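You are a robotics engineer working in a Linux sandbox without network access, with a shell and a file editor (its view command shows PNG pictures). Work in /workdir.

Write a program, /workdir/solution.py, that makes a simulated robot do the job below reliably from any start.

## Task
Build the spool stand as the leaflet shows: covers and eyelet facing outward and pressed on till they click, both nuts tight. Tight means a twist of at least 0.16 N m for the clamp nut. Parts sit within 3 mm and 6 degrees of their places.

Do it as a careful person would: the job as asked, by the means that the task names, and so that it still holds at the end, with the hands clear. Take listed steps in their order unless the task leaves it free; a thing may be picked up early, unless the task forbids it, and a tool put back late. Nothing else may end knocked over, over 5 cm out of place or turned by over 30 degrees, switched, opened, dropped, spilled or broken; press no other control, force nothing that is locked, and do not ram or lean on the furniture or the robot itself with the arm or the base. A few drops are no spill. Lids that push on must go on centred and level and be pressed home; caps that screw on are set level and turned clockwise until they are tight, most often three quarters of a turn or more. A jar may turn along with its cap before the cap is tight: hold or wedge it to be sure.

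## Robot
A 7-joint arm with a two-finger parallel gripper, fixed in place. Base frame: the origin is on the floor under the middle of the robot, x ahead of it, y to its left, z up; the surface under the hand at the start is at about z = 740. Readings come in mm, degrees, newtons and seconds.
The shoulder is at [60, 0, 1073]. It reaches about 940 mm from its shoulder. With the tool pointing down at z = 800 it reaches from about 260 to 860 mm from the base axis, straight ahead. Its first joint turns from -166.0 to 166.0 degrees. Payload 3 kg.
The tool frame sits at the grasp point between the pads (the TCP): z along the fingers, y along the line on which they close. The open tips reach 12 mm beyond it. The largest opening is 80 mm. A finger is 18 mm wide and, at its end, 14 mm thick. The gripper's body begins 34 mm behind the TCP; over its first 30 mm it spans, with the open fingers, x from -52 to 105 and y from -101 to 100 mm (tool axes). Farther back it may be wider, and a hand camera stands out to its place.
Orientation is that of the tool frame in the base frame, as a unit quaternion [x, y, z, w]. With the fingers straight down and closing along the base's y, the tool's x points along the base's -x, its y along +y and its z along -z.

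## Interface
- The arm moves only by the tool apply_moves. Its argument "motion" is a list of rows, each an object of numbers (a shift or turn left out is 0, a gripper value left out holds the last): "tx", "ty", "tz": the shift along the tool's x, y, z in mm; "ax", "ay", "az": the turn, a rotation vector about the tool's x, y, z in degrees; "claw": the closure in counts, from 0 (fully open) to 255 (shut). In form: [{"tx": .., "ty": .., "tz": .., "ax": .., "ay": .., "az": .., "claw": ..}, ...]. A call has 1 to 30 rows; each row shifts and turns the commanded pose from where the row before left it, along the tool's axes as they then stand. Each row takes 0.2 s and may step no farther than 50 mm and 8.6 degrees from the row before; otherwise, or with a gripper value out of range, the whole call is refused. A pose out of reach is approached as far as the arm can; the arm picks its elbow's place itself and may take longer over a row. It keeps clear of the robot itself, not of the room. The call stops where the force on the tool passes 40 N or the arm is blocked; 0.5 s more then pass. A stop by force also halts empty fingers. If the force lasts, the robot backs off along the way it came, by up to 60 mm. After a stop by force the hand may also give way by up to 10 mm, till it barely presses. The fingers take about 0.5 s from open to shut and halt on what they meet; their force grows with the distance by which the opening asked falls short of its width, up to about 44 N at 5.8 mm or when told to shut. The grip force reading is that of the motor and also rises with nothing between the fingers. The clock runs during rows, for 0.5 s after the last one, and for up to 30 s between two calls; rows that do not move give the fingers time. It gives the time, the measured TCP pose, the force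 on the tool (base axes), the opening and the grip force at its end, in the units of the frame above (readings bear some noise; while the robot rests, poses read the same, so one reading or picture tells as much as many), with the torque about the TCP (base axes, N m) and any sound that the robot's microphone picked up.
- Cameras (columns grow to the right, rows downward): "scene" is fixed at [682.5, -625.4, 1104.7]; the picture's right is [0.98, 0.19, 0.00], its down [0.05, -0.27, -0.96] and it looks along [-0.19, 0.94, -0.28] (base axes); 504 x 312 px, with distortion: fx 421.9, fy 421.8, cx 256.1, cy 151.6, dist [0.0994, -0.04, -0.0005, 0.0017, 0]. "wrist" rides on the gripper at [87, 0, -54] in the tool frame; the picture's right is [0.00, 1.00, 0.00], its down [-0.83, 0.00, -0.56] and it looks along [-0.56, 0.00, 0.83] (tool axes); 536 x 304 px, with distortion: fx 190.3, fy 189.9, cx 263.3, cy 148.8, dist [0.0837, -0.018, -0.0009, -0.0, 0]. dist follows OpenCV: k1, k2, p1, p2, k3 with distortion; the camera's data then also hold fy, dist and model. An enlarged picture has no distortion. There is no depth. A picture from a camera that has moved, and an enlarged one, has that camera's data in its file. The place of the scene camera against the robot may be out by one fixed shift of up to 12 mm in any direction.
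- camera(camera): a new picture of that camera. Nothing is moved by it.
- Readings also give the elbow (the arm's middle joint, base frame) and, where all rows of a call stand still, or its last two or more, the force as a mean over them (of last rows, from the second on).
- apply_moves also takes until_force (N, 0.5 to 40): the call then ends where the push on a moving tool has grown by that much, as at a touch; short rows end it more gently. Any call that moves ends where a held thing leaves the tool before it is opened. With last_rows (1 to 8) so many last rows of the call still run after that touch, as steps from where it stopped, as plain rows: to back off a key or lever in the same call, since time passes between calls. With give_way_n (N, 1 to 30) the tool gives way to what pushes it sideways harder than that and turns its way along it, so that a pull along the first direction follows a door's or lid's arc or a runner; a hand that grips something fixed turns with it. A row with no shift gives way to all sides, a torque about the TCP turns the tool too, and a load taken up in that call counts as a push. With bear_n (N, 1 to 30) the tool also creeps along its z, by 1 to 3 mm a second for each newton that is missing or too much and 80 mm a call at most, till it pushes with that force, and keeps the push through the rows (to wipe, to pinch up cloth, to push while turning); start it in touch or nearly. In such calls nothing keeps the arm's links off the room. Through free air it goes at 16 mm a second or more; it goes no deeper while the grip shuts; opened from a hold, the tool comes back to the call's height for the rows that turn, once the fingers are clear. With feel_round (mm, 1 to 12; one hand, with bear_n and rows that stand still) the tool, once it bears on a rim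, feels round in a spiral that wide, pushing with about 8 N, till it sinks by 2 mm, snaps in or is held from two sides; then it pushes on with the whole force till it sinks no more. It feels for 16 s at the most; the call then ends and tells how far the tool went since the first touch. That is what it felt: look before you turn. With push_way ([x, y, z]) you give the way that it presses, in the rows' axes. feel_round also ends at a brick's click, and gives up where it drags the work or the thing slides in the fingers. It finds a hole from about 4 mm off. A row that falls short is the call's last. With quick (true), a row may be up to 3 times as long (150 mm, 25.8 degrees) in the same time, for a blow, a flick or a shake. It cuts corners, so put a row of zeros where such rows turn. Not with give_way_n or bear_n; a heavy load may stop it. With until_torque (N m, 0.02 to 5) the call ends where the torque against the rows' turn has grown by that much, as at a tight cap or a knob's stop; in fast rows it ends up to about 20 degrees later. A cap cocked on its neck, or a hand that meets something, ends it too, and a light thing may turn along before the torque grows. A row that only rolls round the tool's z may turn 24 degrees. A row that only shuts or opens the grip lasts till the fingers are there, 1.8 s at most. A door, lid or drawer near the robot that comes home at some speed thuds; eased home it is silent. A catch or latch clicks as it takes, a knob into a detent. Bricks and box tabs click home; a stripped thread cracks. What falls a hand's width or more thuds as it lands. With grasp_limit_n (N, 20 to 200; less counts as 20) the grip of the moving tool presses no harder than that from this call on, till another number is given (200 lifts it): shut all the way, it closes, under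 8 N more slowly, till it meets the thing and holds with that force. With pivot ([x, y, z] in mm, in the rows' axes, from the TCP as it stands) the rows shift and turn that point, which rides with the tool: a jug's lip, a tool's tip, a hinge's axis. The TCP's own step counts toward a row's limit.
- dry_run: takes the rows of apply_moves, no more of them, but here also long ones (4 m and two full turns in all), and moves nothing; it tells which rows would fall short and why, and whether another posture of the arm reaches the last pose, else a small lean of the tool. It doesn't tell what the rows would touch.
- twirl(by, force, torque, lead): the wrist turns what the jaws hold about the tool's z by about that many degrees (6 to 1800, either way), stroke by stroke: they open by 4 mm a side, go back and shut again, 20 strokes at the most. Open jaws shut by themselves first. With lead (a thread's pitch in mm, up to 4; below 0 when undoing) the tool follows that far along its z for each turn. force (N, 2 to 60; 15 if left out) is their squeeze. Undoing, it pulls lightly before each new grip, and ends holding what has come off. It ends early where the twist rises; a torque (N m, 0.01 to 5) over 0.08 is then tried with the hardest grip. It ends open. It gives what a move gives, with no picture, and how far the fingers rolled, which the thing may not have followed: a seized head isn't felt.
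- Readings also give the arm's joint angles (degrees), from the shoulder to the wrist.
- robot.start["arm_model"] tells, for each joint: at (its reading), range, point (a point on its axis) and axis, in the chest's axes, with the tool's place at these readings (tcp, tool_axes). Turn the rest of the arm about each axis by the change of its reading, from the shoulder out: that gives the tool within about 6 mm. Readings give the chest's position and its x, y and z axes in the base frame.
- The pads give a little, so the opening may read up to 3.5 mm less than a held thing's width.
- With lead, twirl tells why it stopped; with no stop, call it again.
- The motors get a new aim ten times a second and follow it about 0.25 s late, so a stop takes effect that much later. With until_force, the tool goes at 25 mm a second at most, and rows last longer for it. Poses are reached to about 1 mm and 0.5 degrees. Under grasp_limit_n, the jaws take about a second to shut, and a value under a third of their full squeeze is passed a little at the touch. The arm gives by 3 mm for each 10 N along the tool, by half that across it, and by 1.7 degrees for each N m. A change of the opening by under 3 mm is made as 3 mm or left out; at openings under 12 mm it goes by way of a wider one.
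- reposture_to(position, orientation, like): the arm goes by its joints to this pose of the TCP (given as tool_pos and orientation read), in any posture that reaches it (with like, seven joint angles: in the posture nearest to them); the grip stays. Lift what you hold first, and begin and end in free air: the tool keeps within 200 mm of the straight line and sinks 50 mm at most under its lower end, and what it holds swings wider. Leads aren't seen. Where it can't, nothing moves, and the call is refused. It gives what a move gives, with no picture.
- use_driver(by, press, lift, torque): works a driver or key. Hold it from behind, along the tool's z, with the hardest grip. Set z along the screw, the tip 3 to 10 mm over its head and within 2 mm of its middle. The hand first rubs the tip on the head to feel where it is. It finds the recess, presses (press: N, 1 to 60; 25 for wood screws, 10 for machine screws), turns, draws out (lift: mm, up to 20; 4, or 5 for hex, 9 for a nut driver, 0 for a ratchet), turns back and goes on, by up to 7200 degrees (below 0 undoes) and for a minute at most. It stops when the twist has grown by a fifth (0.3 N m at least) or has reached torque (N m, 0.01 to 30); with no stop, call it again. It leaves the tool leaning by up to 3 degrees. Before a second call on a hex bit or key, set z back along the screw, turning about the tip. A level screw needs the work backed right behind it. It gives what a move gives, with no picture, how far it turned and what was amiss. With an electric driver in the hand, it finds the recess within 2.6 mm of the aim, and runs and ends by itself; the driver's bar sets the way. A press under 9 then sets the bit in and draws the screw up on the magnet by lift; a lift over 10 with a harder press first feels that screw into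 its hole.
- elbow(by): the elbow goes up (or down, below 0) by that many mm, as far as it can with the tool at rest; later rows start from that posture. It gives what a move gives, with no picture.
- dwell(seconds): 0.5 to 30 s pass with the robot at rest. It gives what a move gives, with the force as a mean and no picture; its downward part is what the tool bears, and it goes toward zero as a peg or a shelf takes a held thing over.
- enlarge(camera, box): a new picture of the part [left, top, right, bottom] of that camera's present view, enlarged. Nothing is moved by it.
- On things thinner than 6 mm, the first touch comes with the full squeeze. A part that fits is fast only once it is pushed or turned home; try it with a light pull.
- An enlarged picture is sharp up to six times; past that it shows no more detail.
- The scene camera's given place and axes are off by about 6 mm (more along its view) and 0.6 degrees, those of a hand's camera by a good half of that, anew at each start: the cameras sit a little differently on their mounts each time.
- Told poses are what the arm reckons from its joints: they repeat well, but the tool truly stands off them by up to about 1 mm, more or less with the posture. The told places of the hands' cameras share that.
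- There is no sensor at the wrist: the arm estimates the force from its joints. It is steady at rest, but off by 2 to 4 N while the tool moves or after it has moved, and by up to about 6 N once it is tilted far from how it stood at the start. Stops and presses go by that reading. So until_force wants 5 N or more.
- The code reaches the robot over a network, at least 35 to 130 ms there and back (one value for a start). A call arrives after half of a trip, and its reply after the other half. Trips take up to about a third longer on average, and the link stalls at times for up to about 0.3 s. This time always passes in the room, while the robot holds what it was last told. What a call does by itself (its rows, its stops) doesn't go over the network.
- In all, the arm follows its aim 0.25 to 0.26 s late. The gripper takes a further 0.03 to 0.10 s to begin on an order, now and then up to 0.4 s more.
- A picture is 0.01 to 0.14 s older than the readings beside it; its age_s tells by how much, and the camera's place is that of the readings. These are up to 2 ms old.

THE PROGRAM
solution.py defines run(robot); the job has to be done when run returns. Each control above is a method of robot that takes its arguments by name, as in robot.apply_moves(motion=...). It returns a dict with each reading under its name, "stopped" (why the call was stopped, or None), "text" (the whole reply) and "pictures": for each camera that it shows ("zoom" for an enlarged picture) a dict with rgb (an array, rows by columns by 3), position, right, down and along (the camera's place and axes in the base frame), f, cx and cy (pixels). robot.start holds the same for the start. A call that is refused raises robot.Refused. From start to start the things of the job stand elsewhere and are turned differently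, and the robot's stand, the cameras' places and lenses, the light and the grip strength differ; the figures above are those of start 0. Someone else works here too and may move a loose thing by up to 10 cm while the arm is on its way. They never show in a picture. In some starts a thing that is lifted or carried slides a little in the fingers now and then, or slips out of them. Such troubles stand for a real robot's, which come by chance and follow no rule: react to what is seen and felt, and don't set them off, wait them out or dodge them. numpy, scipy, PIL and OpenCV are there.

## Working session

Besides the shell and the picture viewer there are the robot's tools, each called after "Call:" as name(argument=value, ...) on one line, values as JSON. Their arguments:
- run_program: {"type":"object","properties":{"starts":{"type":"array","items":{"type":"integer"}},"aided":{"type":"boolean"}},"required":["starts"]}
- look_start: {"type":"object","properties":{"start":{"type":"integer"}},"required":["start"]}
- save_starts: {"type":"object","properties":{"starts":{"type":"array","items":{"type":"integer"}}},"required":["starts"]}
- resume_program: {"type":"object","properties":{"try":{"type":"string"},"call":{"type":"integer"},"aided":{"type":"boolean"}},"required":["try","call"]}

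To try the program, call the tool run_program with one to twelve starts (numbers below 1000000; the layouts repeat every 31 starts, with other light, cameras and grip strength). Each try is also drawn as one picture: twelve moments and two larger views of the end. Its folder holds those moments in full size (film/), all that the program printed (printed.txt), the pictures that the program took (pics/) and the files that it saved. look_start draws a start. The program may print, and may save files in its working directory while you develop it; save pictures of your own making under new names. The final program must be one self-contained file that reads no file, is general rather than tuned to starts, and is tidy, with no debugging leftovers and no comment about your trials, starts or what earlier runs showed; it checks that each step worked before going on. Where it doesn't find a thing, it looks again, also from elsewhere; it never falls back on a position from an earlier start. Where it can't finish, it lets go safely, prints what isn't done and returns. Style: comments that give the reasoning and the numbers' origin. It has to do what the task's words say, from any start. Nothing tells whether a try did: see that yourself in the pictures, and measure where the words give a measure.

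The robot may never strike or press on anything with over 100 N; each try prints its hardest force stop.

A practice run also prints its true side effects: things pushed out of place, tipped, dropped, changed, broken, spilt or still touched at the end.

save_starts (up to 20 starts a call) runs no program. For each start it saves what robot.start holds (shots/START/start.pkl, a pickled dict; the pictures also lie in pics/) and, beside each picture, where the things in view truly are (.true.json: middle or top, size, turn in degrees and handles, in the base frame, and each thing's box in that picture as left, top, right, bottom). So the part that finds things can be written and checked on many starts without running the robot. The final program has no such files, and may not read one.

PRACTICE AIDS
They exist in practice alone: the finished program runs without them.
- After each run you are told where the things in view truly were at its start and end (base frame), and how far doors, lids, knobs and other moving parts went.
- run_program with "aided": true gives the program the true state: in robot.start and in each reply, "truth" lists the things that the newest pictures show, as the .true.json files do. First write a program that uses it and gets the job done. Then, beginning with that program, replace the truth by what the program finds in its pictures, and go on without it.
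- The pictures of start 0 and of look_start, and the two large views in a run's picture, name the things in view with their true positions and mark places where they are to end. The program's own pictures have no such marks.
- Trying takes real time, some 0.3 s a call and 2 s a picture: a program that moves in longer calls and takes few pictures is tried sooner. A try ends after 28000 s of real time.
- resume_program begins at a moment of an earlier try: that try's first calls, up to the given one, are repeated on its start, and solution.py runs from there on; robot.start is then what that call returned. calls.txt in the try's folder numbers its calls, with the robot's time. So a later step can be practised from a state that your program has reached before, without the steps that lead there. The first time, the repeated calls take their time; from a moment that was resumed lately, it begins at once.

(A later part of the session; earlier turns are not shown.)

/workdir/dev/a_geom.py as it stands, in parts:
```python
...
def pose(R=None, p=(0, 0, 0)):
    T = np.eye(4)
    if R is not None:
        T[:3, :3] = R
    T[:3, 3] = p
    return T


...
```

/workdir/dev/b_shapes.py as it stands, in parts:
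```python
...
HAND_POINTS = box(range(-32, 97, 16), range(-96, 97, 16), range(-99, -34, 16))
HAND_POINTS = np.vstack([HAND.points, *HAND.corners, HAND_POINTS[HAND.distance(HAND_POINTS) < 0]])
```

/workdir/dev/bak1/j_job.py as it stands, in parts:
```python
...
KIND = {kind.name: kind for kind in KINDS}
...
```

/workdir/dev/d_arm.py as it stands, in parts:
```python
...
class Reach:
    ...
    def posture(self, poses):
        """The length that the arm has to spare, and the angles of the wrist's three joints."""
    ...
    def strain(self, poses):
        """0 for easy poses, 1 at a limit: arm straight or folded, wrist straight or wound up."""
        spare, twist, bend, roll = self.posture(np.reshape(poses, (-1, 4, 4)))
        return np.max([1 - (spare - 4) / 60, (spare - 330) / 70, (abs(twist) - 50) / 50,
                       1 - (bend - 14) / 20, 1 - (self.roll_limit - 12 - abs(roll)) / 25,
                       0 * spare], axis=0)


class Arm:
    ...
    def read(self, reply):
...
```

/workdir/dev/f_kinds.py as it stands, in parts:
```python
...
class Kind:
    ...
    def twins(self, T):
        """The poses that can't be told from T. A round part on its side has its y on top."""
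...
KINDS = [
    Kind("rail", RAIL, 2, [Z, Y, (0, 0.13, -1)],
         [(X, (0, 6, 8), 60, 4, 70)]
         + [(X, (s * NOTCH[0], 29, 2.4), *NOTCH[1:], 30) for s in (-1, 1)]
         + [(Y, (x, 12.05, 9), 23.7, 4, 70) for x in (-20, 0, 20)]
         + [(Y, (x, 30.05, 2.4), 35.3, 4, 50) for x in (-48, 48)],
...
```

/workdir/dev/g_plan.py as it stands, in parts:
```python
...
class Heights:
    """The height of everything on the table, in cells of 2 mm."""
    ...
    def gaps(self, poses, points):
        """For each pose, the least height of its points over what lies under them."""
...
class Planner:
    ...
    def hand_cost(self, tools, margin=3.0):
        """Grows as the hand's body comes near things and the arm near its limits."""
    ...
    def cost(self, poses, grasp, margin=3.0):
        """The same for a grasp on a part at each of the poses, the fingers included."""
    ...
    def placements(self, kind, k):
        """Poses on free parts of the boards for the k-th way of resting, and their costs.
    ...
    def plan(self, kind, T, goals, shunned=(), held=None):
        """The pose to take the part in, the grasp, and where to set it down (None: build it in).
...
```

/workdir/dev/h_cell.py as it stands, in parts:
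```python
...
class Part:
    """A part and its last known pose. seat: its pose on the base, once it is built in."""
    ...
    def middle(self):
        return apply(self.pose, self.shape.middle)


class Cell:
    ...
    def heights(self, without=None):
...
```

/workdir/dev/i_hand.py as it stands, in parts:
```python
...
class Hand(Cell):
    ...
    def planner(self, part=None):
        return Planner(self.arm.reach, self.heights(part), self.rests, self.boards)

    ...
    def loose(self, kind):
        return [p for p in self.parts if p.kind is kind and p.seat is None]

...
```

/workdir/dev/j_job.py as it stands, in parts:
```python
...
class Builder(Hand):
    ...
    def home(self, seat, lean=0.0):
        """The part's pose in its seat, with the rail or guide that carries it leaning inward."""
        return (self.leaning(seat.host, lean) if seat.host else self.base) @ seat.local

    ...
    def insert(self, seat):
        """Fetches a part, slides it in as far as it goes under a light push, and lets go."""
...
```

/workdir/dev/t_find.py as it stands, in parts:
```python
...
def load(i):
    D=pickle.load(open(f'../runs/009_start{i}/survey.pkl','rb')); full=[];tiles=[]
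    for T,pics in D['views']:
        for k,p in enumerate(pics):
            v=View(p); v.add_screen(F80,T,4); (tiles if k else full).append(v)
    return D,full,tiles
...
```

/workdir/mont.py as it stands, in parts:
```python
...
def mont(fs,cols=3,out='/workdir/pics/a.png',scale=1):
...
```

```bash
cd /workdir/runs; for k in 5 7; do echo "=== $k"; cut -c1-210 030_start$k/log.txt | grep -v ' seed ' | grep -v 'no way to take' | head -90; done
```

```text
=== 5
8 #6 board [361 582 740] 0.67
8 #6 board [756 205 740] 0.8
8 #6 base 17.64607301686223 [570 378 740] 0.6
8 #6 leaflet [734 544 740] 0.9
29 #16 mount [1.23 -0.72 -2.55] [-0.23 0.2 -0.09] base [569.1 380.8 740] -42.5 [(0.7) (0.68) (0.68) (0.69) (0.73)]
29 #16 leaflet [733 547 740] 0.81
63 #43 STEP 0 rail 150
63 #43 plan rail 15.1 w 60 tcp [0 11.5 19] z [0 -0.63 -0.78] cam 0.63 to ([741 295 748] [0 0 1])
75 #45 locate rail 5 0.81 [-0.5 -0.8 -0.5] [851.1 269.3 756.8] [0 0.03 1]
83 #51 grip -0.9 32.0 [-0.39 -0.61 -0.22] [0.3 0.1 0] [-1.3 -1 -0.5] [9.7 77.3 12.6 46.5 30.7 41.2 98.5]
93 #56 inspect 0.84 0.87 0.0 [([-0.2 0 -0.3] [-0.1 -0.1 0.1]) ([-0.2 0 -0.3] [-0.2 -0.1 0])]
101 #62 put [-0.25 -0.46 1.86] [0 0.1 0.4] [29.2 57.3 1.9 78.7 -56.1 50 -62.7]
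106 #65 plan rail 8.6 w 60 tcp [0 15.5 19] z [0 -0.81 -0.59] cam 0.81 to ([488 608 748] [0 1 0])
112 #68 locate rail 5 0.85 [-0.2 0.7 0.1] [724.6 313.3 756.6] [0 0 1]
119 #74 grip -1.1 33.0 [-0.17 -0.2 -0.82] [-0.4 -0.4 0.2] [-1.5 -1.4 0.9] [37.3 60.7 -4.3 76.3 -64.1 57.5 -52.9]
125 #78 inspect 0.61 0.8 0.6 [([-0.3 0.2 -0.2] [0.3 -0.4 -0.1]) ([-0.6 0.4 -0.4] [0.2 -3 -0.1])]
133 #84 put [-0.48 -0.64 1.18] [-0.2 0 -0.2] [16.6 62.5 38.2 96.1 -15.7 12.5 -50.2]
138 #87 plan rail 0.0 w 13.3 tcp [0 27.5 6.6] z [0 -1 0] cam 0.0 to None
143 #90 locate rail 5 0.58 [0.5 -0.5 0.8] [489.2 598.4 772.5] [0 1 0]
149 #96 grip -0.6 32.8 [-0.33 0.39 0.79] [0.1 -0.1 0.2] [-1.6 -1 0.3] [52.4 56.7 2.8 75.2 -3.3 48.1 48.9]
154 #100 inspect 0.67 0.66 0.1 [([-0.3 -0.1 0.3] [0.1 -0.1 0.3]) ([-0.5 -0.1 0.4] [0.1 -0.1 0.3])]
154 #101 base 0.71 [-0.35 0.09 0.24] [0.04 0 -0.01] 740.24
161 #107 before [-0.27 0.18 -15.17] [-0.03 -0.15 0.16] [26 40 8.6 105.2 -9.6 35.4 -7.4]
170 #113 wiggle 13.2 2.9
188 #124 left 0.37 7.6
198 #131 base 0.65 [-1.23 0.59 0.1] [0.1 0.17 0.02] 740.34
198 #132 confirm rail 0.26 [0.1 7.8 0.1] [0 0.1 -0.3]
198 #132 SETBACK the rail has left its seat
200 #133 STEP 0 rail 321
228 #175 gone nut
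245 #203 gone cover
270 #227 gone bearing
277 #235 gone bearing
285 #248 plan rail 16.4 w 23.7 tcp [23 12 20.5] z [-0.5 0 -0.87] cam -0.45 to ([281 555 748] [0 0 1])
300 #251 locate rail 5 0.78 [-0.8 -1.4 0.1] [476.9 725 754.2] [0.05 -0.07 1]
304 #254 SETBACK stopped in row 2: the force on the tool changed by as much as was asked; the commanded pose now lies on the row's line as far along as the tool got
306 #256 STEP 0 rail 515
306 #256 plan rail 17.1 w 23.7 tcp [3 12 20.5] z [-0.5 0 -0.87] cam -0.45 to ([257 552 748] [0 0 1])
312 #259 locate rail 5 0.24 [2.5 6 -1.1] [479.4 731 753.1] [0 0 1]
312 #260 locate rail 22 0.61 [2.5 13.3 -1.3] [479.4 738.2 752.9] [0.07 0 1]
312 #260 plan rail 17.6 w 23.7 tcp [3 12 20.5] z [-0.5 0 -0.87] cam -0.44 to ([257 552 748] [0 0 1])
317 #262 locate rail 5 0.72 [-0.4 -0.3 0.1] [478.9 737.9 753] [0.07 0.01 1]
324 #268 grip -10.8 33.6 [-1.4 -1.68 -2.74] [0 0.1 -0.1] [1 0.4 4.2] [47.4 74.5 21.7 54.8 -9.5 31.3 -33.3]
325 #269 ! stopped in row 1: the force on the tool passed its limit at 40 N (the readings are from after the stop); the commanded pose is now the measured one {'stops so far': '1 the hardest at 40 N'} [0.9 -0.9
325 #269 SETBACK the fingers missed the rail
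326 #270 ! None {'stops so far': '1 the hardest at 40 N'} [-0.5 1.3 -1.0]
327 #271 ! None {'stops so far': '1 the hardest at 40 N'} [-0.7 1.3 -0.7]
327 #271 STEP 0 rail 541
327 #271 plan rail 18.0 w 23.7 tcp [24 12 19.5] z [-0.71 0 -0.71] cam 0.65 to ([454 593 748] [0 0 1])
332 #272 ! None {'stops so far': '1 the hardest at 40 N'} [-0.6 1.3 -0.8]
338 #273 ! None {'stops so far': '1 the hardest at 40 N'} [-0.6 -0.5 -1.2]
338 #274 locate rail 5 0.13 [0.7 2.4 -0.1] [479.7 740.4 753] [0 0 1]
338 #275 locate rail 22 0.2 [-11.7 -6 -1.2] [467.3 732 751.8] [-0.02 -0.16 0.99]
339 #276 ! None {'stops so far': '1 the hardest at 40 N'} [-0.5 -0.4 -1.2]
345 #277 ! None {'stops so far': '1 the hardest at 40 N'} [-2.5 -0.5 -3.0]
353 #286 ! None {'stops so far': '1 the hardest at 40 N'} [-2.4 -0.7 -2.9]
353 #286 STEP 0 rail 572
356 #287 ! None {'stops so far': '1 the hardest at 40 N'} [-2.5 -0.7 -3.0]
356 #287 STEP 0 rail 577
360 #288 ! None {'stops so far': '1 the hardest at 40 N'} [-2.5 -0.6 -2.9]
360 #288 STEP 0 rail 582
364 #289 ! None {'stops so far': '1 the hardest at 40 N'} [-2.5 -0.7 -3.0]
364 #289 STEP 0 rail 586
364 #289 uild self.fill(seat) ~~~~~~~~~^^^^^^ File "solution.py" line 1830 in fill self.insert(seat) ~~~~~~~~~~~^^^^^^ File "solution.py" line 1910 in insert part = self.fetch(kind goals) File "solution.py" lin
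=== 7
8 #6 board [347 544 740] 0.58
8 #6 board [697 141 740] 0.68
8 #6 base 17.428064467480958 [506 349 740] 0.52
8 #6 leaflet [606 568 740] 0.95
30 #16 mount [2.56 -0.57 -3.95] [-0.15 0.06 -0.08] base [504 353.1 740] -38.1 [(0.69) (0.73) (0.75) (0.68) (0.75)]
30 #16 leaflet [601 567 740] 0.91
64 #44 STEP 0 rail 181
64 #44 plan rail 10.5 w 48.4 tcp [-32.8 39 11.4] z [0 -0.45 -0.89] cam -0.46 to ([443 499 748] [0 1 0])
75 #47 locate rail 5 0.83 [-1.5 0.1 0.4] [808.2 282 754.6] [-0.09 -0.01 1]
82 #53 grip -1.1 29.2 [-0.3 -0.8 -0.62] [-0.1 -0.2 0.2] [0.8 -0.4 2.7] [37.4 64 -18.2 70.2 -16.4 44.4 82.5]
90 #57 inspect 0.81 0.82 0.1 [([-0.3 -0.6 0.2] [-0.2 -0.3 0.1]) ([-0.6 -0.6 0.4] [-0.3 -0.3 0])]
98 #63 put [0.07 -0.02 0.9] [-0.1 -0.1 0.4] [68.9 60.6 -1.7 75 -55.3 83.9 -41.4]
103 #66 plan rail 0.5 w 13.3 tcp [0 27.5 6.6] z [0 -1 0] cam -0.0 to None
109 #69 locate rail 5 0.87 [-0.2 -1 0.6] [436.5 503.7 772.3] [0 1 0]
115 #75 grip -0.4 29.5 [0.43 0.52 0.07] [0.1 0 0.1] [0.8 0.9 1.6] [24 45.5 29.9 106 -35.1 38.1 -151.2]
123 #79 inspect 0.66 0.75 1.6 [([-0.2 -0.2 0.1] [-0.1 -0.5 -0.1]) ([-0.8 -0.2 -1.1] [-0.3 -2.6 -0.1])]
123 #80 base 0.75 [-0.22 0.31 0.23] [0 0 0.07] 740.23
132 #89 before [0.49 0.56 -15.22] [0.4 -0.26 -0.12] [35.3 31.3 0.5 121.1 -0.8 27.7 -15.3]
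139 #94 wiggle 13.8 3.3
143 #95 wiggle 13.4 4.3
154 #101 wiggle 7.3 3.0
163 #106 left 0.62 4.1
174 #113 base 0.84 [-0.24 -0.07 -0.26] [0.03 0.21 0.03] 739.97
174 #114 confirm rail 0.78 [0.2 0.3 0.5] [0.5 0.3 0]
175 #115 STEP 1 rail 301
175 #115 plan rail 14.3 w 60 tcp [0 6 20.5] z [0 0 -1] cam 0.0 to ([452 554 748] [0 0 1])
181 #117 locate rail 5 0.78 [-0.4 -0.1 0.5] [412.4 671.3 757.4] [0 0 1]
189 #123 grip -1.1 28.6 [-0.06 0.06 0.76] [-0.2 0 0] [1.4 -0.3 0.7] [42.5 63 29.1 72.2 -33.2 53 -147.2]
194 #127 inspect 0.81 0.83 0.1 [([-0.3 -0.6 0.4] [0.1 -0.1 -0.1]) ([-0.5 -0.6 0.5] [0.2 0.4 -0.1])]
203 #133 put [-0.39 0.14 0.75] [0 0.3 -0.1] [41.5 48.5 14.1 94.2 -16.4 39.6 -71.8]
208 #136 plan rail 10.8 w 60 tcp [0 14.5 20] z [0 -0.59 -0.81] cam -0.59 to ([480 542 748] [0 1 0])
213 #139 locate rail 5 0.81 [-0.1 0.1 -0.3] [468.8 537.8 756.2] [0 0 1]
220 #145 grip -1.3 28.7 [-0.1 -0.04 -0.89] [-0.3 0.2 -0.1] [1 -0.7 2.9] [14.7 58.6 37.8 94.3 6.8 39 -103.3]
228 #149 inspect 0.53 0.86 0.4 [([-0.8 0.4 -0.4] [0.2 0 -0.1]) ([-0.9 0.4 -0.7] [-0.2 0.5 0.1])]
238 #156 put [-0.03 -0.25 0.1] [-0.3 0 -0.2] [26.5 58.7 16.7 83.2 46.5 59.9 49.6]
243 #159 plan rail 0.7 w 13.3 tcp [0 27.5 6.6] z [0 -1 0] cam -0.0 to None
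253 #163 locate rail 5 0.79 [-0.1 1 0.5] [486.3 536.8 772.2] [0 1 0]
259 #169 grip -0.4 29.3 [-0.16 0.52 -0.82] [-0.1 -0.2 -0.1] [0.2 -0.6 1.6] [24.5 54 32.1 90.8 -36.6 46.3 -153.4]
267 #173 inspect 0.79 0.8 0.1 [([-0.5 -0.1 -0.2] [0 0 0.2]) ([-0.9 -0.2 0] [0 -0.1 0.1])]
267 #174 base 0.66 [0.35 -0.4 0.2] [-0.05 -0.22 -0.08] 740.17
273 #178 before [-0.14 -0.05 -14.82] [0.25 -0.03 0.11] [37.2 29.9 3.7 124.1 -4.1 25.8 -8.1]
280 #183 wiggle 13.5 2.9
296 #193 left 0.92 5.9
307 #200 base 0.77 [0.45 -0.03 0.19] [-0.07 -0.18 0.08] 740.36
307 #201 confirm rail 0.76 [0.2 0.3 0.4] [0.5 0 0]
308 #202 STEP 2 bearing 420
308 #202 plan bearing 8.9 w 21.8 tcp [0 4.5 12] z [0 -0.54 -0.84] cam -0.54 to ([718 -25 759] [0 1 0])
319 #206 locate bearing 5 0.88 [-1.6 -0.2 0.5] [371.9 448.9 755] [0 0 1]
326 #212 grip -0.7 29.0 [0.44 -0.58 0] [0 0 0.4] [2.5 -1.2 1] [19 50 33.7 102 -8.5 62.8 -140.1]
337 #217 inspect 0.94 0.99 0.3 [([-0.2 -0.1 -0.3] [-0.1 -0.4 0.1]) ([1.8 0 -1.9] [0 1.6 0])]
348 #225 put [0.28 -0.08 -0.53] [-0.2 -0.1 0.2] [-15.7 63.4 -0.8 70.8 50.6 83.5 40.2]
353 #228 plan bearing 0.0 w 21.8 tcp [0 6.5 7] z [0 -1 0] cam 0.0 to None
360 #231 locate bearing 5 0.0 [-1.3 0.6 -0.2] [717.3 -28.1 758.6] [0 1 0]
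360 #232 locate bearing 22 0.03 [-1.2 0.6 -0.2] [717.4 -28.1 758.5] [0 1 0]
394 #294 plan bearing 6.6 w 21.8 tcp [0 6.5 11] z [0 -0.81 -0.59] cam 0.81 to ([431 509 759] [0 1 0])
402 #297 locate bearing 5 1.0 [-0.6 0.1 -3] [596 156.9 751.9] [0 0 1]
408 #303 grip -1.3 29.6 [2.48 -0.68 -2.06] [0.1 -0.2 -0.1] [-0.4 0.7 7.6] [47.4 41.7 -18.8 116.6 -63.2 47.9 -32.9]
414 #307 inspect 0.53 1.0 1.6 [([0 0.2 0.1] [0 0 0]) ([3.2 -0.5 -0.4] [-0.1 6.3 0])]
414 #307 spot no longer suits
414 #307 SETBACK no place to set the bearing down
414 #307 STEP 2 bearing 519
414 #307 SETBACK no place to set the bearing down
414 #307 STEP 2 bearing 523
414 #307 SETBACK no place to set the bearing down
414 #307 STEP 2 bearing 527
414 #307 SETBACK no place to set the bearing down
414 #307 STEP 2 bearing 532
414 #307 SETBACK no place to set the bearing down
414 #307 STEP 2 bearing 536
414 #307 SETBACK no place to set the bearing down
414 #307 STEP 2 bearing 543
414 #307 SETBACK no place to set the bearing down
414 #307 STEP 2 bearing 551
414 #307 SETBACK no place to set the bearing down
414 #307 sert part = self.fetch(kind goals) File "solution.py" line 1747 in fetch cost T grasp onward = self.planner(part).plan(kind part.pose goals part.shunned ~~~~~~~~~~~~~~~~~~~~~~~^^^^^^^^^^^^^^^^^^^^^^^^^
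```

```bash
cd /workdir/runs; for k in 1 3 6 11 12 8; do echo "=== $k"; grep -E 'SETBACK|mount|DONE|!' 030_start$k/log.txt | cut -c1-150 | uniq -f2 | head -30; done; nproc
```

```text
=== 1
31 #16 mount [0.77 -1.57 -3.76] [-0.24 -0.18 0.21] base [531.8 293.1 740] 54.1 [(0.72) (0.74) (0.79) (0.79) (0.7)]
217 #167 SETBACK the rail has left its seat
325 #277 SETBACK stopped in row 2: the force on the tool changed by as much as was asked; the commanded pose now lies on the row's line as far along a
340 #285 SETBACK stopped in row 3: the force on the tool changed by as much as was asked; the commanded pose now lies on the row's line as far along a
391 #317 SETBACK stopped in row 2: the force on the tool changed by as much as was asked; the commanded pose now lies on the row's line as far along a
1143 #873 ! None {'heard': 'snap'} [-1.6 0.0 2.1]
1291 #974 ! None {'heard': 'snap'} [1.1 2.9 2.2]
1850 #1377 ! stopped in row 1: the held thing left the tool; the commanded pose is now the measured one [-0.5 1.9 0.6]
1850 #1377 SETBACK stopped in row 1: the held thing left the tool; the commanded pose is now the measured one
2066 #1540 SETBACK the eyelet has fallen off
2136 #1602 ! None {'heard': 'snap'} [-0.7 0.1 5.0]
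2147 #1610 DONE 2520
=== 3
29 #16 mount [-2.18 0.98 4.07] [-0.4 0.14 -0.09] base [538.6 339.8 740] 131.2 [(0.71) (0.81) (0.69) (0.76) (0.72)]
823 #610 ! None {'heard': 'snap'} [0.2 0.7 1.2]
977 #720 ! None {'heard': 'snap'} [0.7 0.1 1.1]
1056 #775 SETBACK the bar didn't go in
1835 #1333 ! None {'heard': 'snap'} [0.6 0.6 0.4]
1846 #1341 DONE 2220
=== 6
31 #16 mount [-0.8 2.06 -0.56] [-0.26 -0.15 0.01] base [633.5 392.9 740] -130.9 [(0.58) (0.78) (0.69) (0.53) (0.54)]
896 #641 ! None {'heard': 'snap'} [-0.3 0.4 -0.3]
1056 #751 ! None {'heard': 'snap'} [-0.7 -2.7 0.2]
1592 #1126 SETBACK the nut doesn't come tight
1884 #1329 ! None {'heard': 'snap'} [0.8 -1.1 0.4]
1896 #1337 DONE 2327
=== 11
30 #16 mount [-2.21 0.2 -2.68] [-0.18 -0.06 -0.03] base [549.9 437.6 740] -37.3 [(0.73) (0.72) (0.7) (0.72) (0.74)]
504 #402 SETBACK stopped in row 2: the force on the tool changed by as much as was asked; the commanded pose now lies on the row's line as far along a
934 #773 ! None {'heard': 'snap'} [0.1 1.0 0.2]
1007 #821 SETBACK the cover has slid in the fingers
1082 #879 ! None {'heard': 'snap'} [1.3 1.3 -0.8]
1153 #939 SETBACK the bar is 3 mm off its seat
1390 #1113 SETBACK the nut doesn't come tight
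2763 #2093 ! None {'heard': 'snap'} [0.9 0.7 -0.3]
2774 #2101 DONE 4058
=== 12
32 #16 mount [1.11 -2.1 4.11] [-0.33 0.04 -0.15] base [573.5 330.5 740] -40.6 [(0.82) (0.73) (0.75) (0.76) (0.76)]
754 #540 SETBACK the bearing didn't go in
759 #544 SETBACK the bearing has slid in the fingers
988 #708 ! None {'heard': 'snap'} [-0.7 -1.7 1.1]
1122 #796 ! None {'heard': 'snap'} [3.6 -3.3 1.5]
1628 #1154 SETBACK no way to take the guide
=== 8
31 #16 mount [-1.35 0.45 3.49] [-0.35 0.1 -0.18] base [474.7 292.3 740] 126.5 [(0.84) (0.82) (0.73) (0.81) (0.75)]
772 #564 ! stopped in row 4: the held thing left the tool; the commanded pose is now the measured one [-1.0 -1.7 -0.9]
772 #564 SETBACK stopped in row 4: the held thing left the tool; the commanded pose is now the measured one
859 #635 SETBACK the cover has fallen off
864 #641 SETBACK the bearing has left its seat
886 #659 SETBACK stopped in row 2: the force on the tool changed by as much as was asked; the commanded pose now lies on the row's line as far along a
2
```

View /workdir/runs/030_start5/film.png

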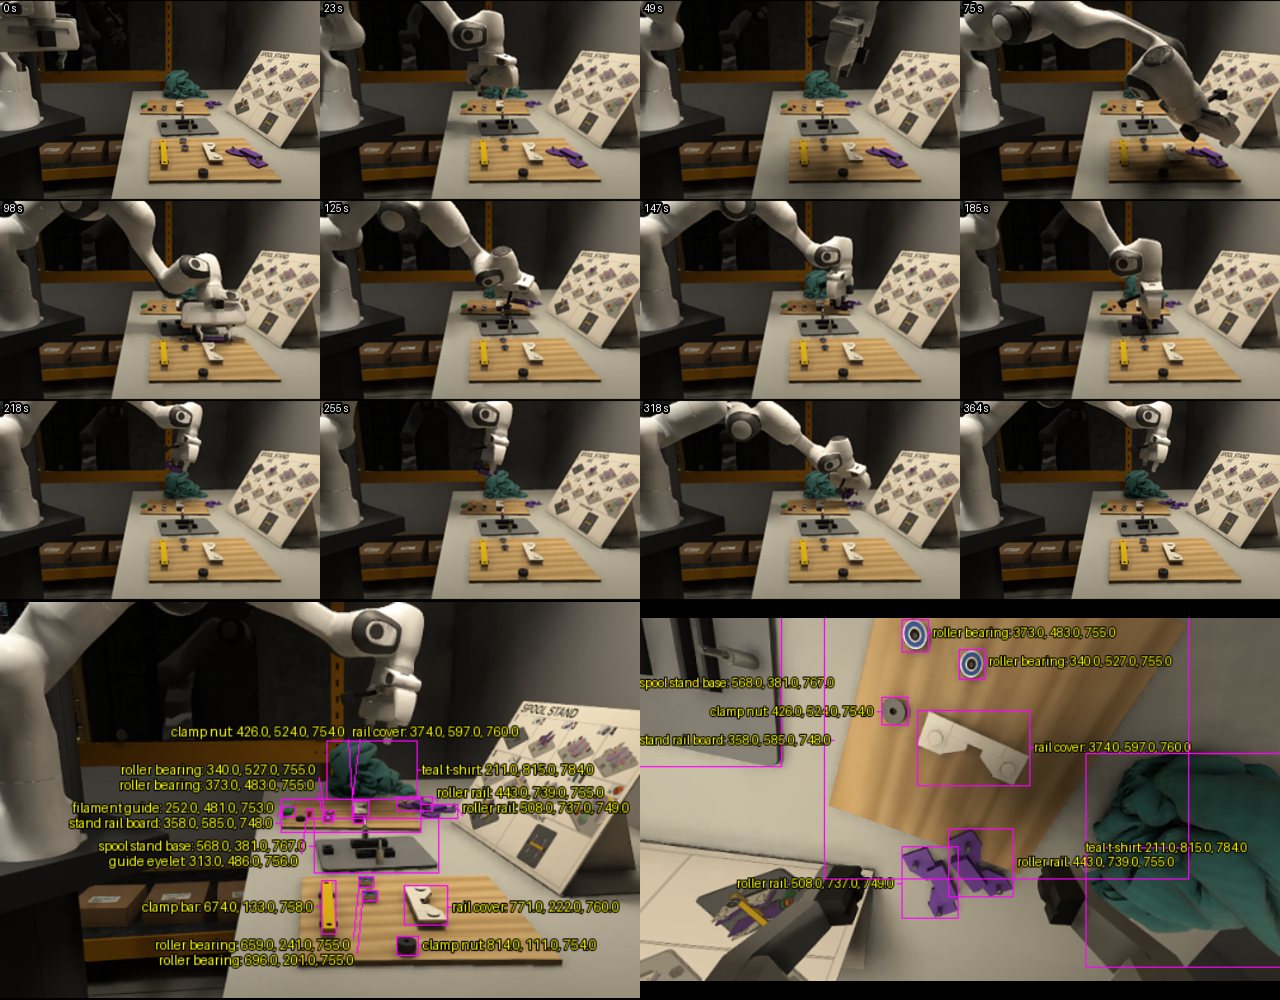

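```bash
cd /workdir/runs/030_start5; ls | head -50; python3 - <<'E'
import ast
last={}
for l in open('truth.txt'):
    c,L=l.split(' ',1); L=ast.literal_eval(L)
    r=[t for t in L if t[0]=='rail']
    if 90<int(c)<260: print(c,r)
E
cat /workdir/mont.py
```

```text
calls.txt
film
film.png
keep.pkl
log.txt
ov0045_locate.jpg
ov0056_inspect.jpg
ov0068_locate.jpg
ov0078_inspect.jpg
ov0090_locate.jpg
ov0100_inspect.jpg
ov0132_confirm.jpg
ov0251_locate.jpg
ov0259_locate.jpg
ov0260_locate.jpg
ov0262_locate.jpg
ov0274_locate.jpg
ov0275_locate.jpg
pics
printed.txt
solution.py
state_133.bin
state_256.bin
state_271.bin
state_286.bin
state_287.bin
state_288.bin
state_289.bin
state_43.bin
trace.txt
truth.txt
100 [('rail', 477, 725, 754, -89, 6), ('rail', 592, 360, 828, 47, 90)]
101 [('rail', 477, 725, 754, -89, 6), ('rail', 592, 360, 828, 47, 90)]
131 [('rail', 477, 725, 754, -89, 6), ('rail', 571, 337, 838, 137, 85)]
132 [('rail', 477, 725, 754, -89, 6), ('rail', 570, 337, 837, 137, 85)]
135 [('rail', 477, 725, 754, -89, 6), ('rail', 588, 397, 927, 34, 86)]
136 [('rail', 477, 725, 754, -89, 6), ('rail', 588, 397, 927, 34, 86)]
137 [('rail', 477, 725, 754, -89, 6), ('rail', 588, 397, 927, 34, 86)]
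138 [('rail', 477, 725, 754, -89, 6), ('rail', 588, 397, 927, 34, 86)]
139 [('rail', 477, 725, 754, -89, 6), ('rail', 588, 397, 927, 34, 86)]
140 [('rail', 477, 725, 754, -89, 6), ('rail', 588, 397, 927, 34, 86)]
142 [('rail', 477, 725, 754, -89, 6), ('rail', 564, 417, 927, 36, 85)]
143 [('rail', 477, 725, 754, -89, 6), ('rail', 564, 417, 928, 36, 85)]
144 [('rail', 477, 725, 754, -89, 6), ('rail', 564, 417, 928, 36, 85)]
145 [('rail', 477, 725, 754, -89, 6), ('rail', 564, 417, 928, 36, 85)]
146 [('rail', 477, 725, 754, -89, 6), ('rail', 564, 417, 928, 36, 85)]
147 [('rail', 477, 725, 754, -89, 6), ('rail', 564, 417, 928, 36, 85)]
149 [('rail', 477, 725, 754, -89, 6), ('rail', 728, 231, 927, 16, 86)]
150 [('rail', 477, 725, 754, -89, 6), ('rail', 728, 231, 927, 16, 86)]
151 [('rail', 477, 725, 754, -89, 6), ('rail', 728, 231, 927, 16, 86)]
152 [('rail', 477, 725, 754, -89, 6), ('rail', 728, 231, 927, 16, 86)]
153 [('rail', 477, 725, 754, -89, 6), ('rail', 728, 231, 927, 16, 86)]
154 [('rail', 477, 725, 754, -89, 6), ('rail', 728, 231, 927, 16, 86)]
155 [('rail', 477, 725, 754, -89, 6), ('rail', 728, 231, 927, 16, 86)]
157 [('rail', 477, 725, 754, -89, 6), ('rail', 340, 617, 926, 62, 85)]
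158 [('rail', 477, 725, 754, -89, 6), ('rail', 340, 617, 926, 62, 85)]
159 [('rail', 477, 725, 754, -89, 6), ('rail', 340, 616, 926, 62, 85)]
160 [('rail', 477, 725, 754, -89, 6), ('rail', 340, 616, 926, 62, 85)]
161 [('rail', 477, 725, 754, -89, 6), ('rail', 340, 616, 926, 62, 85)]
162 [('rail', 477, 725, 754, -89, 6), ('rail', 340, 616, 926, 62, 85)]
163 [('rail', 477, 725, 754, -89, 6), ('rail', 340, 616, 926, 62, 85)]
165 [('rail', 477, 725, 754, -89, 6), ('rail', 632, 422, 926, 33, 85)]
166 [('rail', 477, 725, 754, -89, 6), ('rail', 632, 422, 926, 33, 85)]
167 [('rail', 477, 725, 754, -89, 6), ('rail', 632, 422, 926, 33, 85)]
168 [('rail', 477, 725, 754, -89, 6), ('rail', 632, 422, 926, 33, 85)]
169 [('rail', 477, 725, 754, -89, 6), ('rail', 632, 422, 926, 33, 85)]
171 [('rail', 477, 725, 754, -89, 6), ('rail', 504, 439, 928, 42, 86)]
172 [('rail', 477, 725, 754, -89, 6), ('rail', 504, 439, 928, 42, 86)]
173 [('rail', 477, 725, 754, -89, 6), ('rail', 504, 439, 928, 42, 86)]
174 [('rail', 477, 725, 754, -89, 6), ('rail', 504, 439, 928, 42, 86)]
175 [('rail', 477, 725, 754, -89, 6), ('rail', 504, 439, 927, 42, 86)]
176 [('rail', 477, 725, 754, -89, 6), ('rail', 504, 439, 927, 42, 86)]
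177 [('rail', 477, 725, 754, -89, 6), ('rail', 504, 439, 928, 42, 86)]
178 [('rail', 477, 725, 754, -89, 6), ('rail', 504, 439, 928, 42, 86)]
179 [('rail', 477, 725, 754, -89, 6), ('rail', 504, 439, 928, 42, 86)]
180 [('rail', 477, 725, 754, -89, 6), ('rail', 504, 439, 928, 42, 86)]
182 [('rail', 477, 725, 754, -89, 6), ('rail', 595, 307, 928, 27, 85)]
183 [('rail', 477, 725, 754, -89, 6), ('rail', 595, 307, 928, 27, 85)]
184 [('rail', 477, 725, 754, -89, 6), ('rail', 595, 307, 928, 27, 85)]
185 [('rail', 477, 725, 754, -89, 6), ('rail', 595, 307, 928, 27, 85)]
186 [('rail', 477, 725, 754, -89, 6), ('rail', 595, 307, 928, 27, 85)]
187 [('rail', 477, 725, 754, -89, 6), ('rail', 595, 307, 928, 27, 85)]
188 [('rail', 477, 725, 754, -89, 6), ('rail', 595, 307, 928, 27, 85)]
189 [('rail', 477, 725, 754, -89, 6), ('rail', 595, 307, 928, 27, 85)]
190 [('rail', 477, 725, 754, -89, 6), ('rail', 595, 307, 928, 27, 85)]
191 [('rail', 477, 725, 754, -89, 6), ('rail', 595, 307, 928, 27, 85)]
193 [('rail', 477, 725, 754, -89, 6), ('rail', 627, 412, 927, 33, 85)]
194 [('rail', 477, 725, 754, -89, 6), ('rail', 627, 412, 927, 33, 85)]
195 [('rail', 477, 725, 754, -89, 6), ('rail', 627, 412, 927, 33, 85)]
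196 [('rail', 477, 725, 754, -89, 6), ('rail', 627, 412, 927, 33, 85)]
197 [('rail', 477, 725, 754, -89, 6), ('rail', 627, 412, 927, 33, 85)]
199 [('rail', 477, 725, 754, -89, 6), ('rail', 514, 555, 928, 88, 85)]
200 [('rail', 477, 725, 754, -89, 6), ('rail', 514, 555, 928, 88, 85)]
201 [('rail', 477, 725, 754, -89, 6), ('rail', 514, 555, 928, 88, 85)]
202 [('rail', 477, 725, 754, -89, 6), ('rail', 514, 555, 928, 88, 85)]
203 [('rail', 477, 725, 754, -89, 6), ('rail', 514, 555, 928, 88, 85)]
204 [('rail', 477, 725, 754, -89, 6), ('rail', 514, 555, 928, 88, 85)]
205 [('rail', 477, 725, 754, -89, 6), ('rail', 514, 555, 928, 88, 85)]
206 [('rail', 477, 725, 754, -89, 6), ('rail', 514, 555, 928, 88, 85)]
207 [('rail', 477, 725, 754, -89, 6), ('rail', 514, 555, 928, 88, 85)]
209 [('rail', 477, 725, 754, -89, 6), ('rail', 364, 508, 927, 56, 85)]
210 [('rail', 477, 725, 754, -89, 6), ('rail', 364, 508, 927, 56, 85)]
211 [('rail', 477, 725, 754, -89, 6), ('rail', 364, 508, 927, 56, 85)]
212 [('rail', 477, 725, 754, -89, 6), ('rail', 364, 508, 927, 56, 85)]
213 [('rail', 477, 725, 754, -89, 6), ('rail', 364, 508, 927, 56, 85)]
214 [('rail', 477, 725, 754, -89, 6), ('rail', 364, 508, 927, 56, 85)]
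215 [('rail', 477, 725, 754, -89, 6), ('rail', 364, 508, 927, 56, 85)]
216 [('rail', 477, 725, 754, -89, 6), ('rail', 364, 508, 927, 56, 85)]
217 [('rail', 477, 725, 754, -89, 6), ('rail', 364, 508, 927, 56, 85)]
218 [('rail', 477, 725, 754, -89, 6), ('rail', 364, 508, 927, 56, 85)]
219 [('rail', 477, 725, 754, -89, 6), ('rail', 364, 508, 927, 56, 85)]
220 [('rail', 477, 725, 754, -89, 6), ('rail', 364, 508, 927, 56, 85)]
221 [('rail', 477, 725, 754, -89, 6), ('rail', 364, 508, 927, 56, 85)]
223 [('rail', 477, 725, 754, -89, 6), ('rail', 383, 272, 926, 36, 86)]
224 [('rail', 477, 725, 754, -89, 6), ('rail', 383, 272, 926, 36, 86)]
225 [('rail', 477, 725, 754, -89, 6), ('rail', 383, 272, 926, 36, 86)]
226 [('rail', 477, 725, 754, -89, 6), ('rail', 383, 272, 926, 36, 86)]
227 [('rail', 477, 725, 754, -89, 6), ('rail', 383, 272, 926, 36, 86)]
228 [('rail', 477, 725, 754, -89, 6), ('rail', 383, 272, 926, 36, 86)]
229 [('rail', 477, 725, 754, -89, 6), ('rail', 383, 272, 926, 36, 86)]
231 [('rail', 477, 725, 754, -89, 6), ('rail', 608, 154, 928, 12, 85)]
232 [('rail', 477, 725, 754, -89, 6), ('rail', 607, 154, 928, 12, 85)]
233 [('rail', 477, 725, 754, -89, 6), ('rail', 607, 154, 928, 12, 85)]
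234 [('rail', 477, 725, 754, -89, 6), ('rail', 607, 154, 928, 12, 85)]
235 [('rail', 477, 725, 754, -89, 6), ('rail', 607, 154, 928, 12, 85)]
236 [('rail', 477, 725, 754, -89, 6), ('rail', 607, 154, 928, 12, 85)]
237 [('rail', 477, 725, 754, -89, 6), ('rail', 607, 154, 928, 12, 85)]
238 [('rail', 477, 725, 754, -89, 6), ('rail', 607, 154, 928, 12, 85)]
240 [('rail', 477, 725, 754, -89, 6), ('rail', 733, 256, 927, 18, 85)]
241 [('rail', 477, 725, 754, -89, 6), ('rail', 733, 256, 927, 18, 85)]
242 [('rail', 477, 725, 754, -89, 6), ('rail', 733, 256, 927, 18, 85)]
243 [('rail', 477, 725, 754, -89, 6), ('rail', 733, 256, 927, 18, 85)]
244 [('rail', 477, 725, 754, -89, 6), ('rail', 733, 256, 927, 18, 85)]
245 [('rail', 477, 725, 754, -89, 6), ('rail', 733, 256, 927, 18, 85)]
246 [('rail', 477, 725, 754, -89, 6), ('rail', 733, 256, 927, 18, 85)]
247 [('rail', 477, 725, 754, -89, 6), ('rail', 733, 256, 927, 18, 85)]
248 [('rail', 477, 725, 754, -89, 6), ('rail', 733, 256, 927, 18, 85)]
251 [('rail', 477, 725, 754, -89, 6), ('rail', 455, 697, 809, 89, 89)]
259 [('rail', 479, 738, 753, -90, 4), ('rail', 454, 714, 810, 89, 89)]
import sys,glob
from PIL import Image, ImageDraw
def mont(fs,cols=3,out='/workdir/pics/a.png',scale=1):
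    ims=[Image.open(f).convert('RGB') for f in fs]
    ims=[i.resize((int(i.width*scale),int(i.height*scale)),Image.LANCZOS) if scale!=1 else i for i in ims]
    w=max(i.width for i in ims);h=max(i.height for i in ims)
    W=Image.new('RGB',(w*cols,h*((len(ims)+cols-1)//cols)))
    for k,(i,f) in enumerate(zip(ims,fs)):
        ImageDraw.Draw(i).text((2,2),f.split('/')[-1][:-4],fill=(255,255,0))
        W.paste(i,((k%cols)*w,(k//cols)*h))
    W.save(out)
if __name__=='__main__':
    cols=int(sys.argv[1]); sc=float(sys.argv[2]); mont(sys.argv[3:],cols,scale=sc)
```

```bash
cd /workdir/runs/030_start5; sed -n 120,134p calls.txt | cut -c1-200; ls pics | sed -n 1,400p | awk -F_ '$1>=120 && $1<=136' | tr '\n' ' '; grep -E '#1(0[7-9]|1[0-9]|2[0-5]) ' trace.txt | cut -c1-100
```

```text
120 181.7 s apply_moves
121 183.1 s apply_moves
122 184.7 s apply_moves
123 186.1 s apply_moves
124 187.5 s apply_moves
125 188.5 s apply_moves
126 190.5 s apply_moves
127 191.9 s apply_moves
128 193.7 s apply_moves
129 194.9 s apply_moves
130 198.5 s apply_moves
131 198.6 s enlarge
132 198.8 s enlarge
133 199.8 s apply_moves
134 203.8 s apply_moves
120_zoom.json 120_zoom.png 121_zoom.json 121_zoom.png 164 #109    . 16.9 [ 0.  -0.1 -0. ] 0.3 [ 0.8 -0.3 -0. ]
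165 #110    . 15.6 [ 0.1 -0.2 -0. ] 0.3 [ 1. -1. -0.]
167 #111    . 14.2 [-0.1 -0.1 -0. ] -0.1 [ 1.3 -0.2 -0. ]
168 #112    . 13.3 [ 0.2 -0.3 -0. ] 0.0 [ 1.8 -0.7 -0. ]
170 #113    . 13.2 [-0.  -0.2 -0. ] 2.9 [ 0.4 -2.  -0. ]
173 #114    . 11.9 [-0.3 -0.2 -0. ] -0.5 [ 2.3 -0.5 -0. ]
175 #115    . 10.2 [-0.1 -0.  -0. ] -0.4 [ 2.  -0.9 -0. ]
176 #116    . 9.3 [ 0.3 -0.2 -0. ] -0.6 [ 1. -2. -0.]
178 #117    . 8.3 [ 0.1 -0.3 -0. ] -0.3 [ 2.1 -1.6 -0. ]
179 #118    . 7.2 [ 0.3 -0.3 -0. ] -0.3 [ 1.7 -1.  -0. ]
180 #119    . 6.1 [ 0.4 -0.5 -0. ] -0.8 [ 1.3 -0.7 -0. ]
182 #120    . 4.8 [ 0.3 -0.4 -0. ] -0.7 [1.2 0.4 0. ]
183 #121    . 3.7 [ 0.1 -0.   0. ] -1.4 [1.1 0.1 0. ]
185 #122    . 3.6 [ 0.1 -0.   0. ] 1.4 [ 0.8 -0.1 -0. ]
186 #123    . 3.5 [ 0.1 -0.   0. ] 3.5 [-0.5 -0.9 -0. ]
188 #124    . 3.4 [ 0.1 -0.   0. ] 7.6 [-2.7 -2.8 -0. ]
```

```bash
cd /workdir/runs/030_start5; ls pics/*.png | head -60 | tr '\n' ' '; python3 - <<'E'
import json,glob
for f in sorted(glob.glob('pics/*.json'))[20:45]:
    d=json.load(open(f)); print(f, {k:(v if not isinstance(v,list) else [round(x) for x in v]) for k,v in d.items() if k in ('t','position','call')})
E
```

```text
pics/000_scene.png pics/000_wrist.png pics/002_zoom.png pics/004_zoom.png pics/007_zoom.png pics/010_zoom.png pics/012_zoom.png pics/015_zoom.png pics/017_zoom.png pics/020_zoom.png pics/023_zoom.png pics/024_zoom.png pics/025_zoom.png pics/026_zoom.png pics/027_zoom.png pics/028_zoom.png pics/029_zoom.png pics/030_zoom.png pics/031_zoom.png pics/032_zoom.png pics/034_zoom.png pics/035_zoom.png pics/038_zoom.png pics/039_zoom.png pics/040_zoom.png pics/041_zoom.png pics/042_zoom.png pics/043_zoom.png pics/044_zoom.png pics/045_zoom.png pics/047_zoom.png pics/048_zoom.png pics/049_zoom.png pics/051_zoom.png pics/055_zoom.png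 pics/068_zoom.png pics/083_zoom.png pics/095_zoom.png pics/109_zoom.png pics/120_zoom.png pics/121_zoom.png pics/156_zoom.png pics/157_zoom.png pics/160_zoom.png pics/161_zoom.png pics/162_zoom.png pics/163_zoom.png pics/164_zoom.png pics/165_zoom.png pics/168_zoom.png pics/169_zoom.png pics/170_zoom.png pics/171_zoom.png pics/172_zoom.png pics/173_zoom.png pics/175_zoom.png pics/176_zoom.png pics/177_zoom.png pics/178_zoom.png pics/179_zoom.png pics/034_zoom.json {'position': [335, 539, 1042]}
pics/035_zoom.json {'position': [335, 539, 1042]}
pics/038_zoom.json {'position': [671, 183, 1042]}
pics/039_zoom.json {'position': [671, 183, 1042]}
pics/040_zoom.json {'position': [671, 183, 1042]}
pics/041_zoom.json {'position': [671, 183, 1042]}
pics/042_zoom.json {'position': [671, 183, 1042]}
pics/043_zoom.json {'position': [671, 183, 1042]}
pics/044_zoom.json {'position': [671, 183, 1042]}
pics/045_zoom.json {'position': [671, 183, 1042]}
pics/047_zoom.json {'position': [671, 183, 1042]}
pics/048_zoom.json {'position': [671, 183, 1042]}
pics/049_zoom.json {'position': [671, 183, 1042]}
pics/051_zoom.json {'position': [671, 183, 1042]}
pics/055_zoom.json {'position': [864, 303, 904]}
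pics/068_zoom.json {'position': [756, 280, 892]}
pics/083_zoom.json {'position': [726, 312, 906]}
pics/095_zoom.json {'position': [504, 488, 782]}
pics/109_zoom.json {'position': [403, 589, 873]}
pics/120_zoom.json {'position': [532, 298, 885]}
pics/121_zoom.json {'position': [532, 298, 885]}
pics/156_zoom.json {'position': [655, 302, 894]}
pics/157_zoom.json {'position': [655, 302, 894]}
pics/160_zoom.json {'position': [548, 332, 1002]}
pics/161_zoom.json {'position': [548, 332, 1002]}
```

```bash
cd /workdir/runs/030_start5; python3 /workdir/mont.py 2 0.8 pics/120_zoom.png pics/156_zoom.png pics/160_zoom.png ov0100_inspect.jpg; python3 -c "
from PIL import Image; print(Image.open('/workdir/pics/a.png').size)"
```

```text
(1286, 734)
```

View /workdir/pics/a.png

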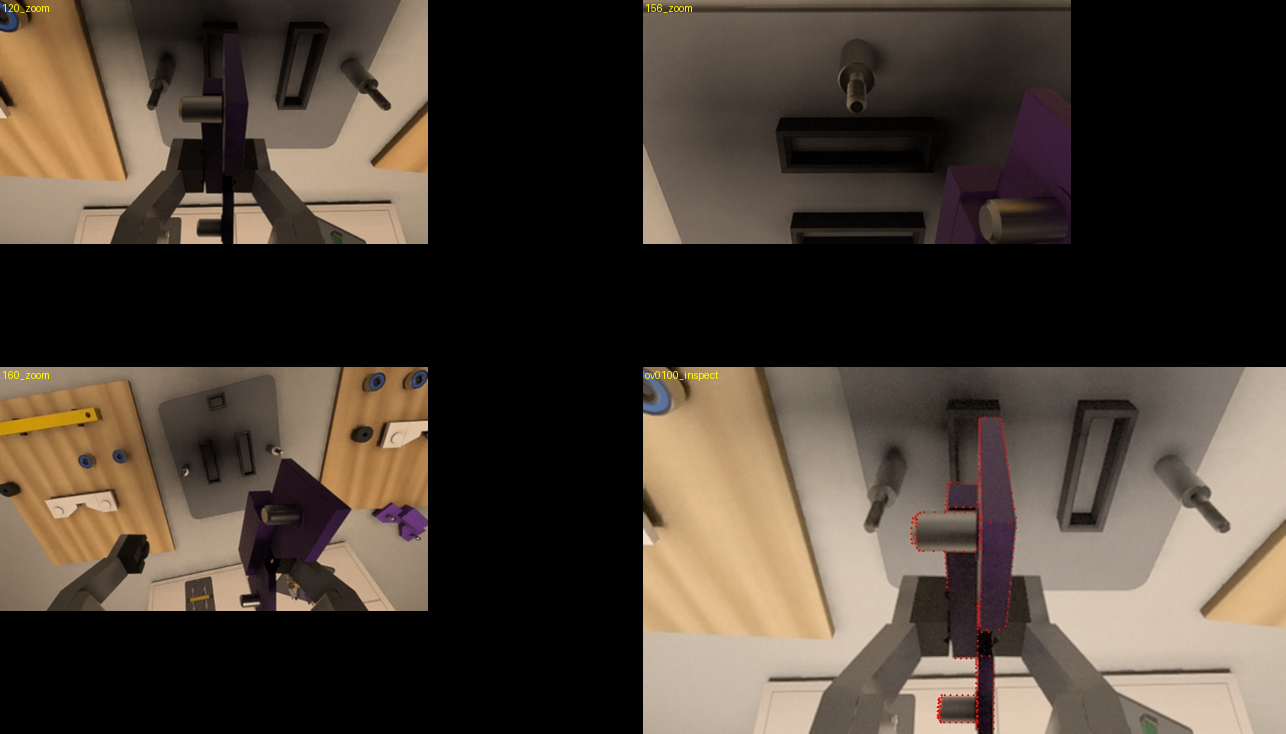

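```bash
cd /workdir/dev; cat t_lib.py; cat build.py; cat > t_state.py <<'E'
import sys,pickle,zlib,types,glob,time
import numpy as np
sys.path.insert(0,'/workdir/dev')
import z_dev
from j_job import *
import d_arm,e_find,h_cell,i_hand,j_job
np.set_printoptions(suppress=True,linewidth=200,precision=2)
class R:
    class Refused(Exception): pass
def load(run,call=None):
    if call is None: call=max(int(f.split('_')[-1][:-4]) for f in glob.glob(f'/workdir/runs/{run}/state_*.bin'))
    S=pickle.loads(zlib.decompress(open(f'/workdir/runs/{run}/state_{call}.bin','rb').read()))
    r=R(); r.start=S['start']; c=Builder(r); KIND={k.name:k for k in KINDS}
    for n in 'mount grey boards base leaflet camera lens frame'.split(): setattr(c,n,S[n])
    c.fixed=Heights(S['fixed'].astype(np.float32)); c.rests=Heights(S['rests'].astype(np.float32))
    for n,T,seat in S['parts']:
        c.parts.append(Part(KIND[n],T)); c.parts[-1].seat=seat
    for s,(i,done) in zip(c.seats,S['seats']): s.part,s.done=None if i is None else c.parts[i],done
    return c
def drawmap(c,out='/workdir/pics/a.png',extra=None):
    h=np.maximum(c.heights().z,c.rests.z)
    im=cv2.applyColorMap(np.clip((h-740)*4,0,255).astype(np.uint8),cv2.COLORMAP_TURBO)
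    im=im[100:620,350:900][::-1,::-1]
    cv2.imwrite(out,cv2.resize(im,None,fx=1.6,fy=1.6,interpolation=cv2.INTER_NEAREST))
E
cat > t1.py <<'E'
from t_state import *
for run in ('030_start4','030_start9','030_start10','030_start12'):
    c=load(run); seat=next(s for s in c.seats if not s.done)
    print(run,seat.kind.name,[(p.middle.round(),p.pose[2,:3].round(2)) for p in c.loose(seat.kind)])
    goals=c.home(seat)[None]
    for p in c.loose(seat.kind):
        P=c.planner(p); k=seat.kind; tw=np.array(k.twins(p.pose))
        picks=np.array([P.cost(tw,g).min() for g in k.grasps])
        fin=[P.hand_cost(goals@g.tool).min() for g in k.grasps if g.final]
        try: res=P.plan(k,p.pose,goals)[0]
        except Setback as e: res=e
        print('  picks',np.isfinite(picks).sum(),'finals',np.round(fin,1),[len(P.placements(k,i)[0]) for i in range(len(k.ups))],res)
        for g in k.grasps:
            if g.final:
                T=goals@g.tool; print('     strain',P.reach.strain(T),np.round(P.reach.posture(T)).ravel(),'gap',P.wide.gaps(T,HAND_POINTS))
E
python3 t1.py
```

```text
import pickle,json,sys,time,glob
from PIL import Image
from h_cell import *
from rect import H,V,save,g
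KN={k.name:k for k in KINDS}
def pic(run,n):
    f=glob.glob(f'/workdir/runs/{run}/pics/{n:03d}_*.png')[0]
    d=json.load(open(f[:-3]+'json')); d['rgb']=np.array(Image.open(f).convert('RGB')); return d
def overlay(v,L,sc=1,gam=.7,screens=()):
    im=cv2.resize(g(v.rgb,gam),None,fx=sc,fy=sc,interpolation=cv2.INTER_CUBIC)
    for S,T in L:
        for p in v.visible_edges(S,T,screens)[1]: cv2.circle(im,tuple(np.round((p+.5)*sc-.5).astype(int)),1,(255,0,0) if S is not EYELET else (0,255,255),-1)
    return im
def kept(run,tag=None,kind=None):
    out=[]
    with open(f'/workdir/runs/{run}/keep.pkl','rb') as f:
        while True:
            try: d=pickle.load(f)
            except EOFError: break
            if tag in (None,d['tag']) and kind in (None,d.get('kind')):
                d['pic']['rgb']=cv2.imdecode(d['pic']['rgb'],1); v=View(d['pic'],d['mount'])
                if 'tool' in d: v.add_screen(fingers(round(d['opening'])),d['tool'],1.2)
                d['view']=v; d['run']=run; out.append(d)
    return out
import sys,re
final='--final' in sys.argv
files=[a for a in sys.argv[1:] if not a.startswith('--')]
core=['a_geom.py','b_shapes.py','c_view.py','d_arm.py','e_find.py','f_kinds.py','g_plan.py','h_cell.py','i_hand.py','j_job.py']
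out=[]
for f in ([] if final else ['z_dev.py'])+core+files:
    s=open('/workdir/dev/'+f).read()
    s=''.join(l for l in s.splitlines(True) if '# build:drop' not in l and not (final and '# build:dev' in l))
    out.append(s.strip('\n')+'\n')
open('/workdir/solution.py','w').write('\n\n'.join(out))
compile(open('/workdir/solution.py').read(),'s','exec')
030_start4 rail [(array([292., 617., 756.]), array([-0.,  0.,  1.])), (array([899., 300., 754.]), array([ 0.07, -0.05,  1.  ]))]
  picks 28 finals [inf  0.] [8, 559, 41] 15.932815507368444
     strain [1.07] [ 161.    0.   34. -154.] gap [15.5]
     strain [0.02] [161.   0.  34.  26.] gap [15.5]
  picks 0 finals [inf  0.] [3, 443, 24] no way to take the rail
     strain [1.07] [ 161.    0.   34. -154.] gap [15.5]
     strain [0.02] [161.   0.  34.  26.] gap [15.5]
030_start9 rail [(array([908., 166., 757.]), array([-0., -0.,  1.])), (array([357., 543., 778.]), array([-0.14,  0.99,  0.01]))]
  picks 1 finals [inf  0.] [6, 291, 22] no way to take the rail
     strain [1.66] [ 153.   -0.   35. -169.] gap [15.5]
     strain [0.] [153.  -0.  35.  11.] gap [15.5]
  picks 54 finals [inf  0.] [22, 447, 63] 0.05126781344198798
     strain [1.66] [ 153.   -0.   35. -169.] gap [15.5]
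     strain [0.] [153.  -0.  35.  11.] gap [15.5]
030_start10 rail [(array([783., 146., 756.]), array([0., 0., 1.]))]
  picks 49 finals [0. 0.] [11, 362, 49] no way to take the rail
     strain [0.01] [160.  -0.  34. 118.] gap [15.49]
     strain [0.01] [160.  -0.  34. -62.] gap [15.49]
030_start12 guide [(array([278., 377., 750.]), array([-0.,  0.,  1.]))]
  picks 0 finals [inf 0.8 0.8 0.8] [1036, 1300, 1102] no way to take the guide
     strain [1.06] [ 270.   -0.   24. -153.] gap [61.36]
     strain [0.51] [269.  -0.  24. -63.] gap [31.29]
     strain [0.5] [270.  -0.  24.  27.] gap [43.83]
     strain [0.51] [269.  -0.  24. 117.] gap [31.29]
```

```bash
cd /workdir/dev; cat > t2.py <<'E'
from t_state import *
from PIL import Image
fs=[]
for run in ('030_start4','030_start9','030_start10','030_start12'):
    c=load(run); drawmap(c,f'/tmp/{run}.png'); fs.append(f'/tmp/{run}.png')
sys.path.insert(0,'/workdir'); from mont import mont
mont(fs,2,scale=0.75)
E
python3 t2.py
```

```text
(no output)
```

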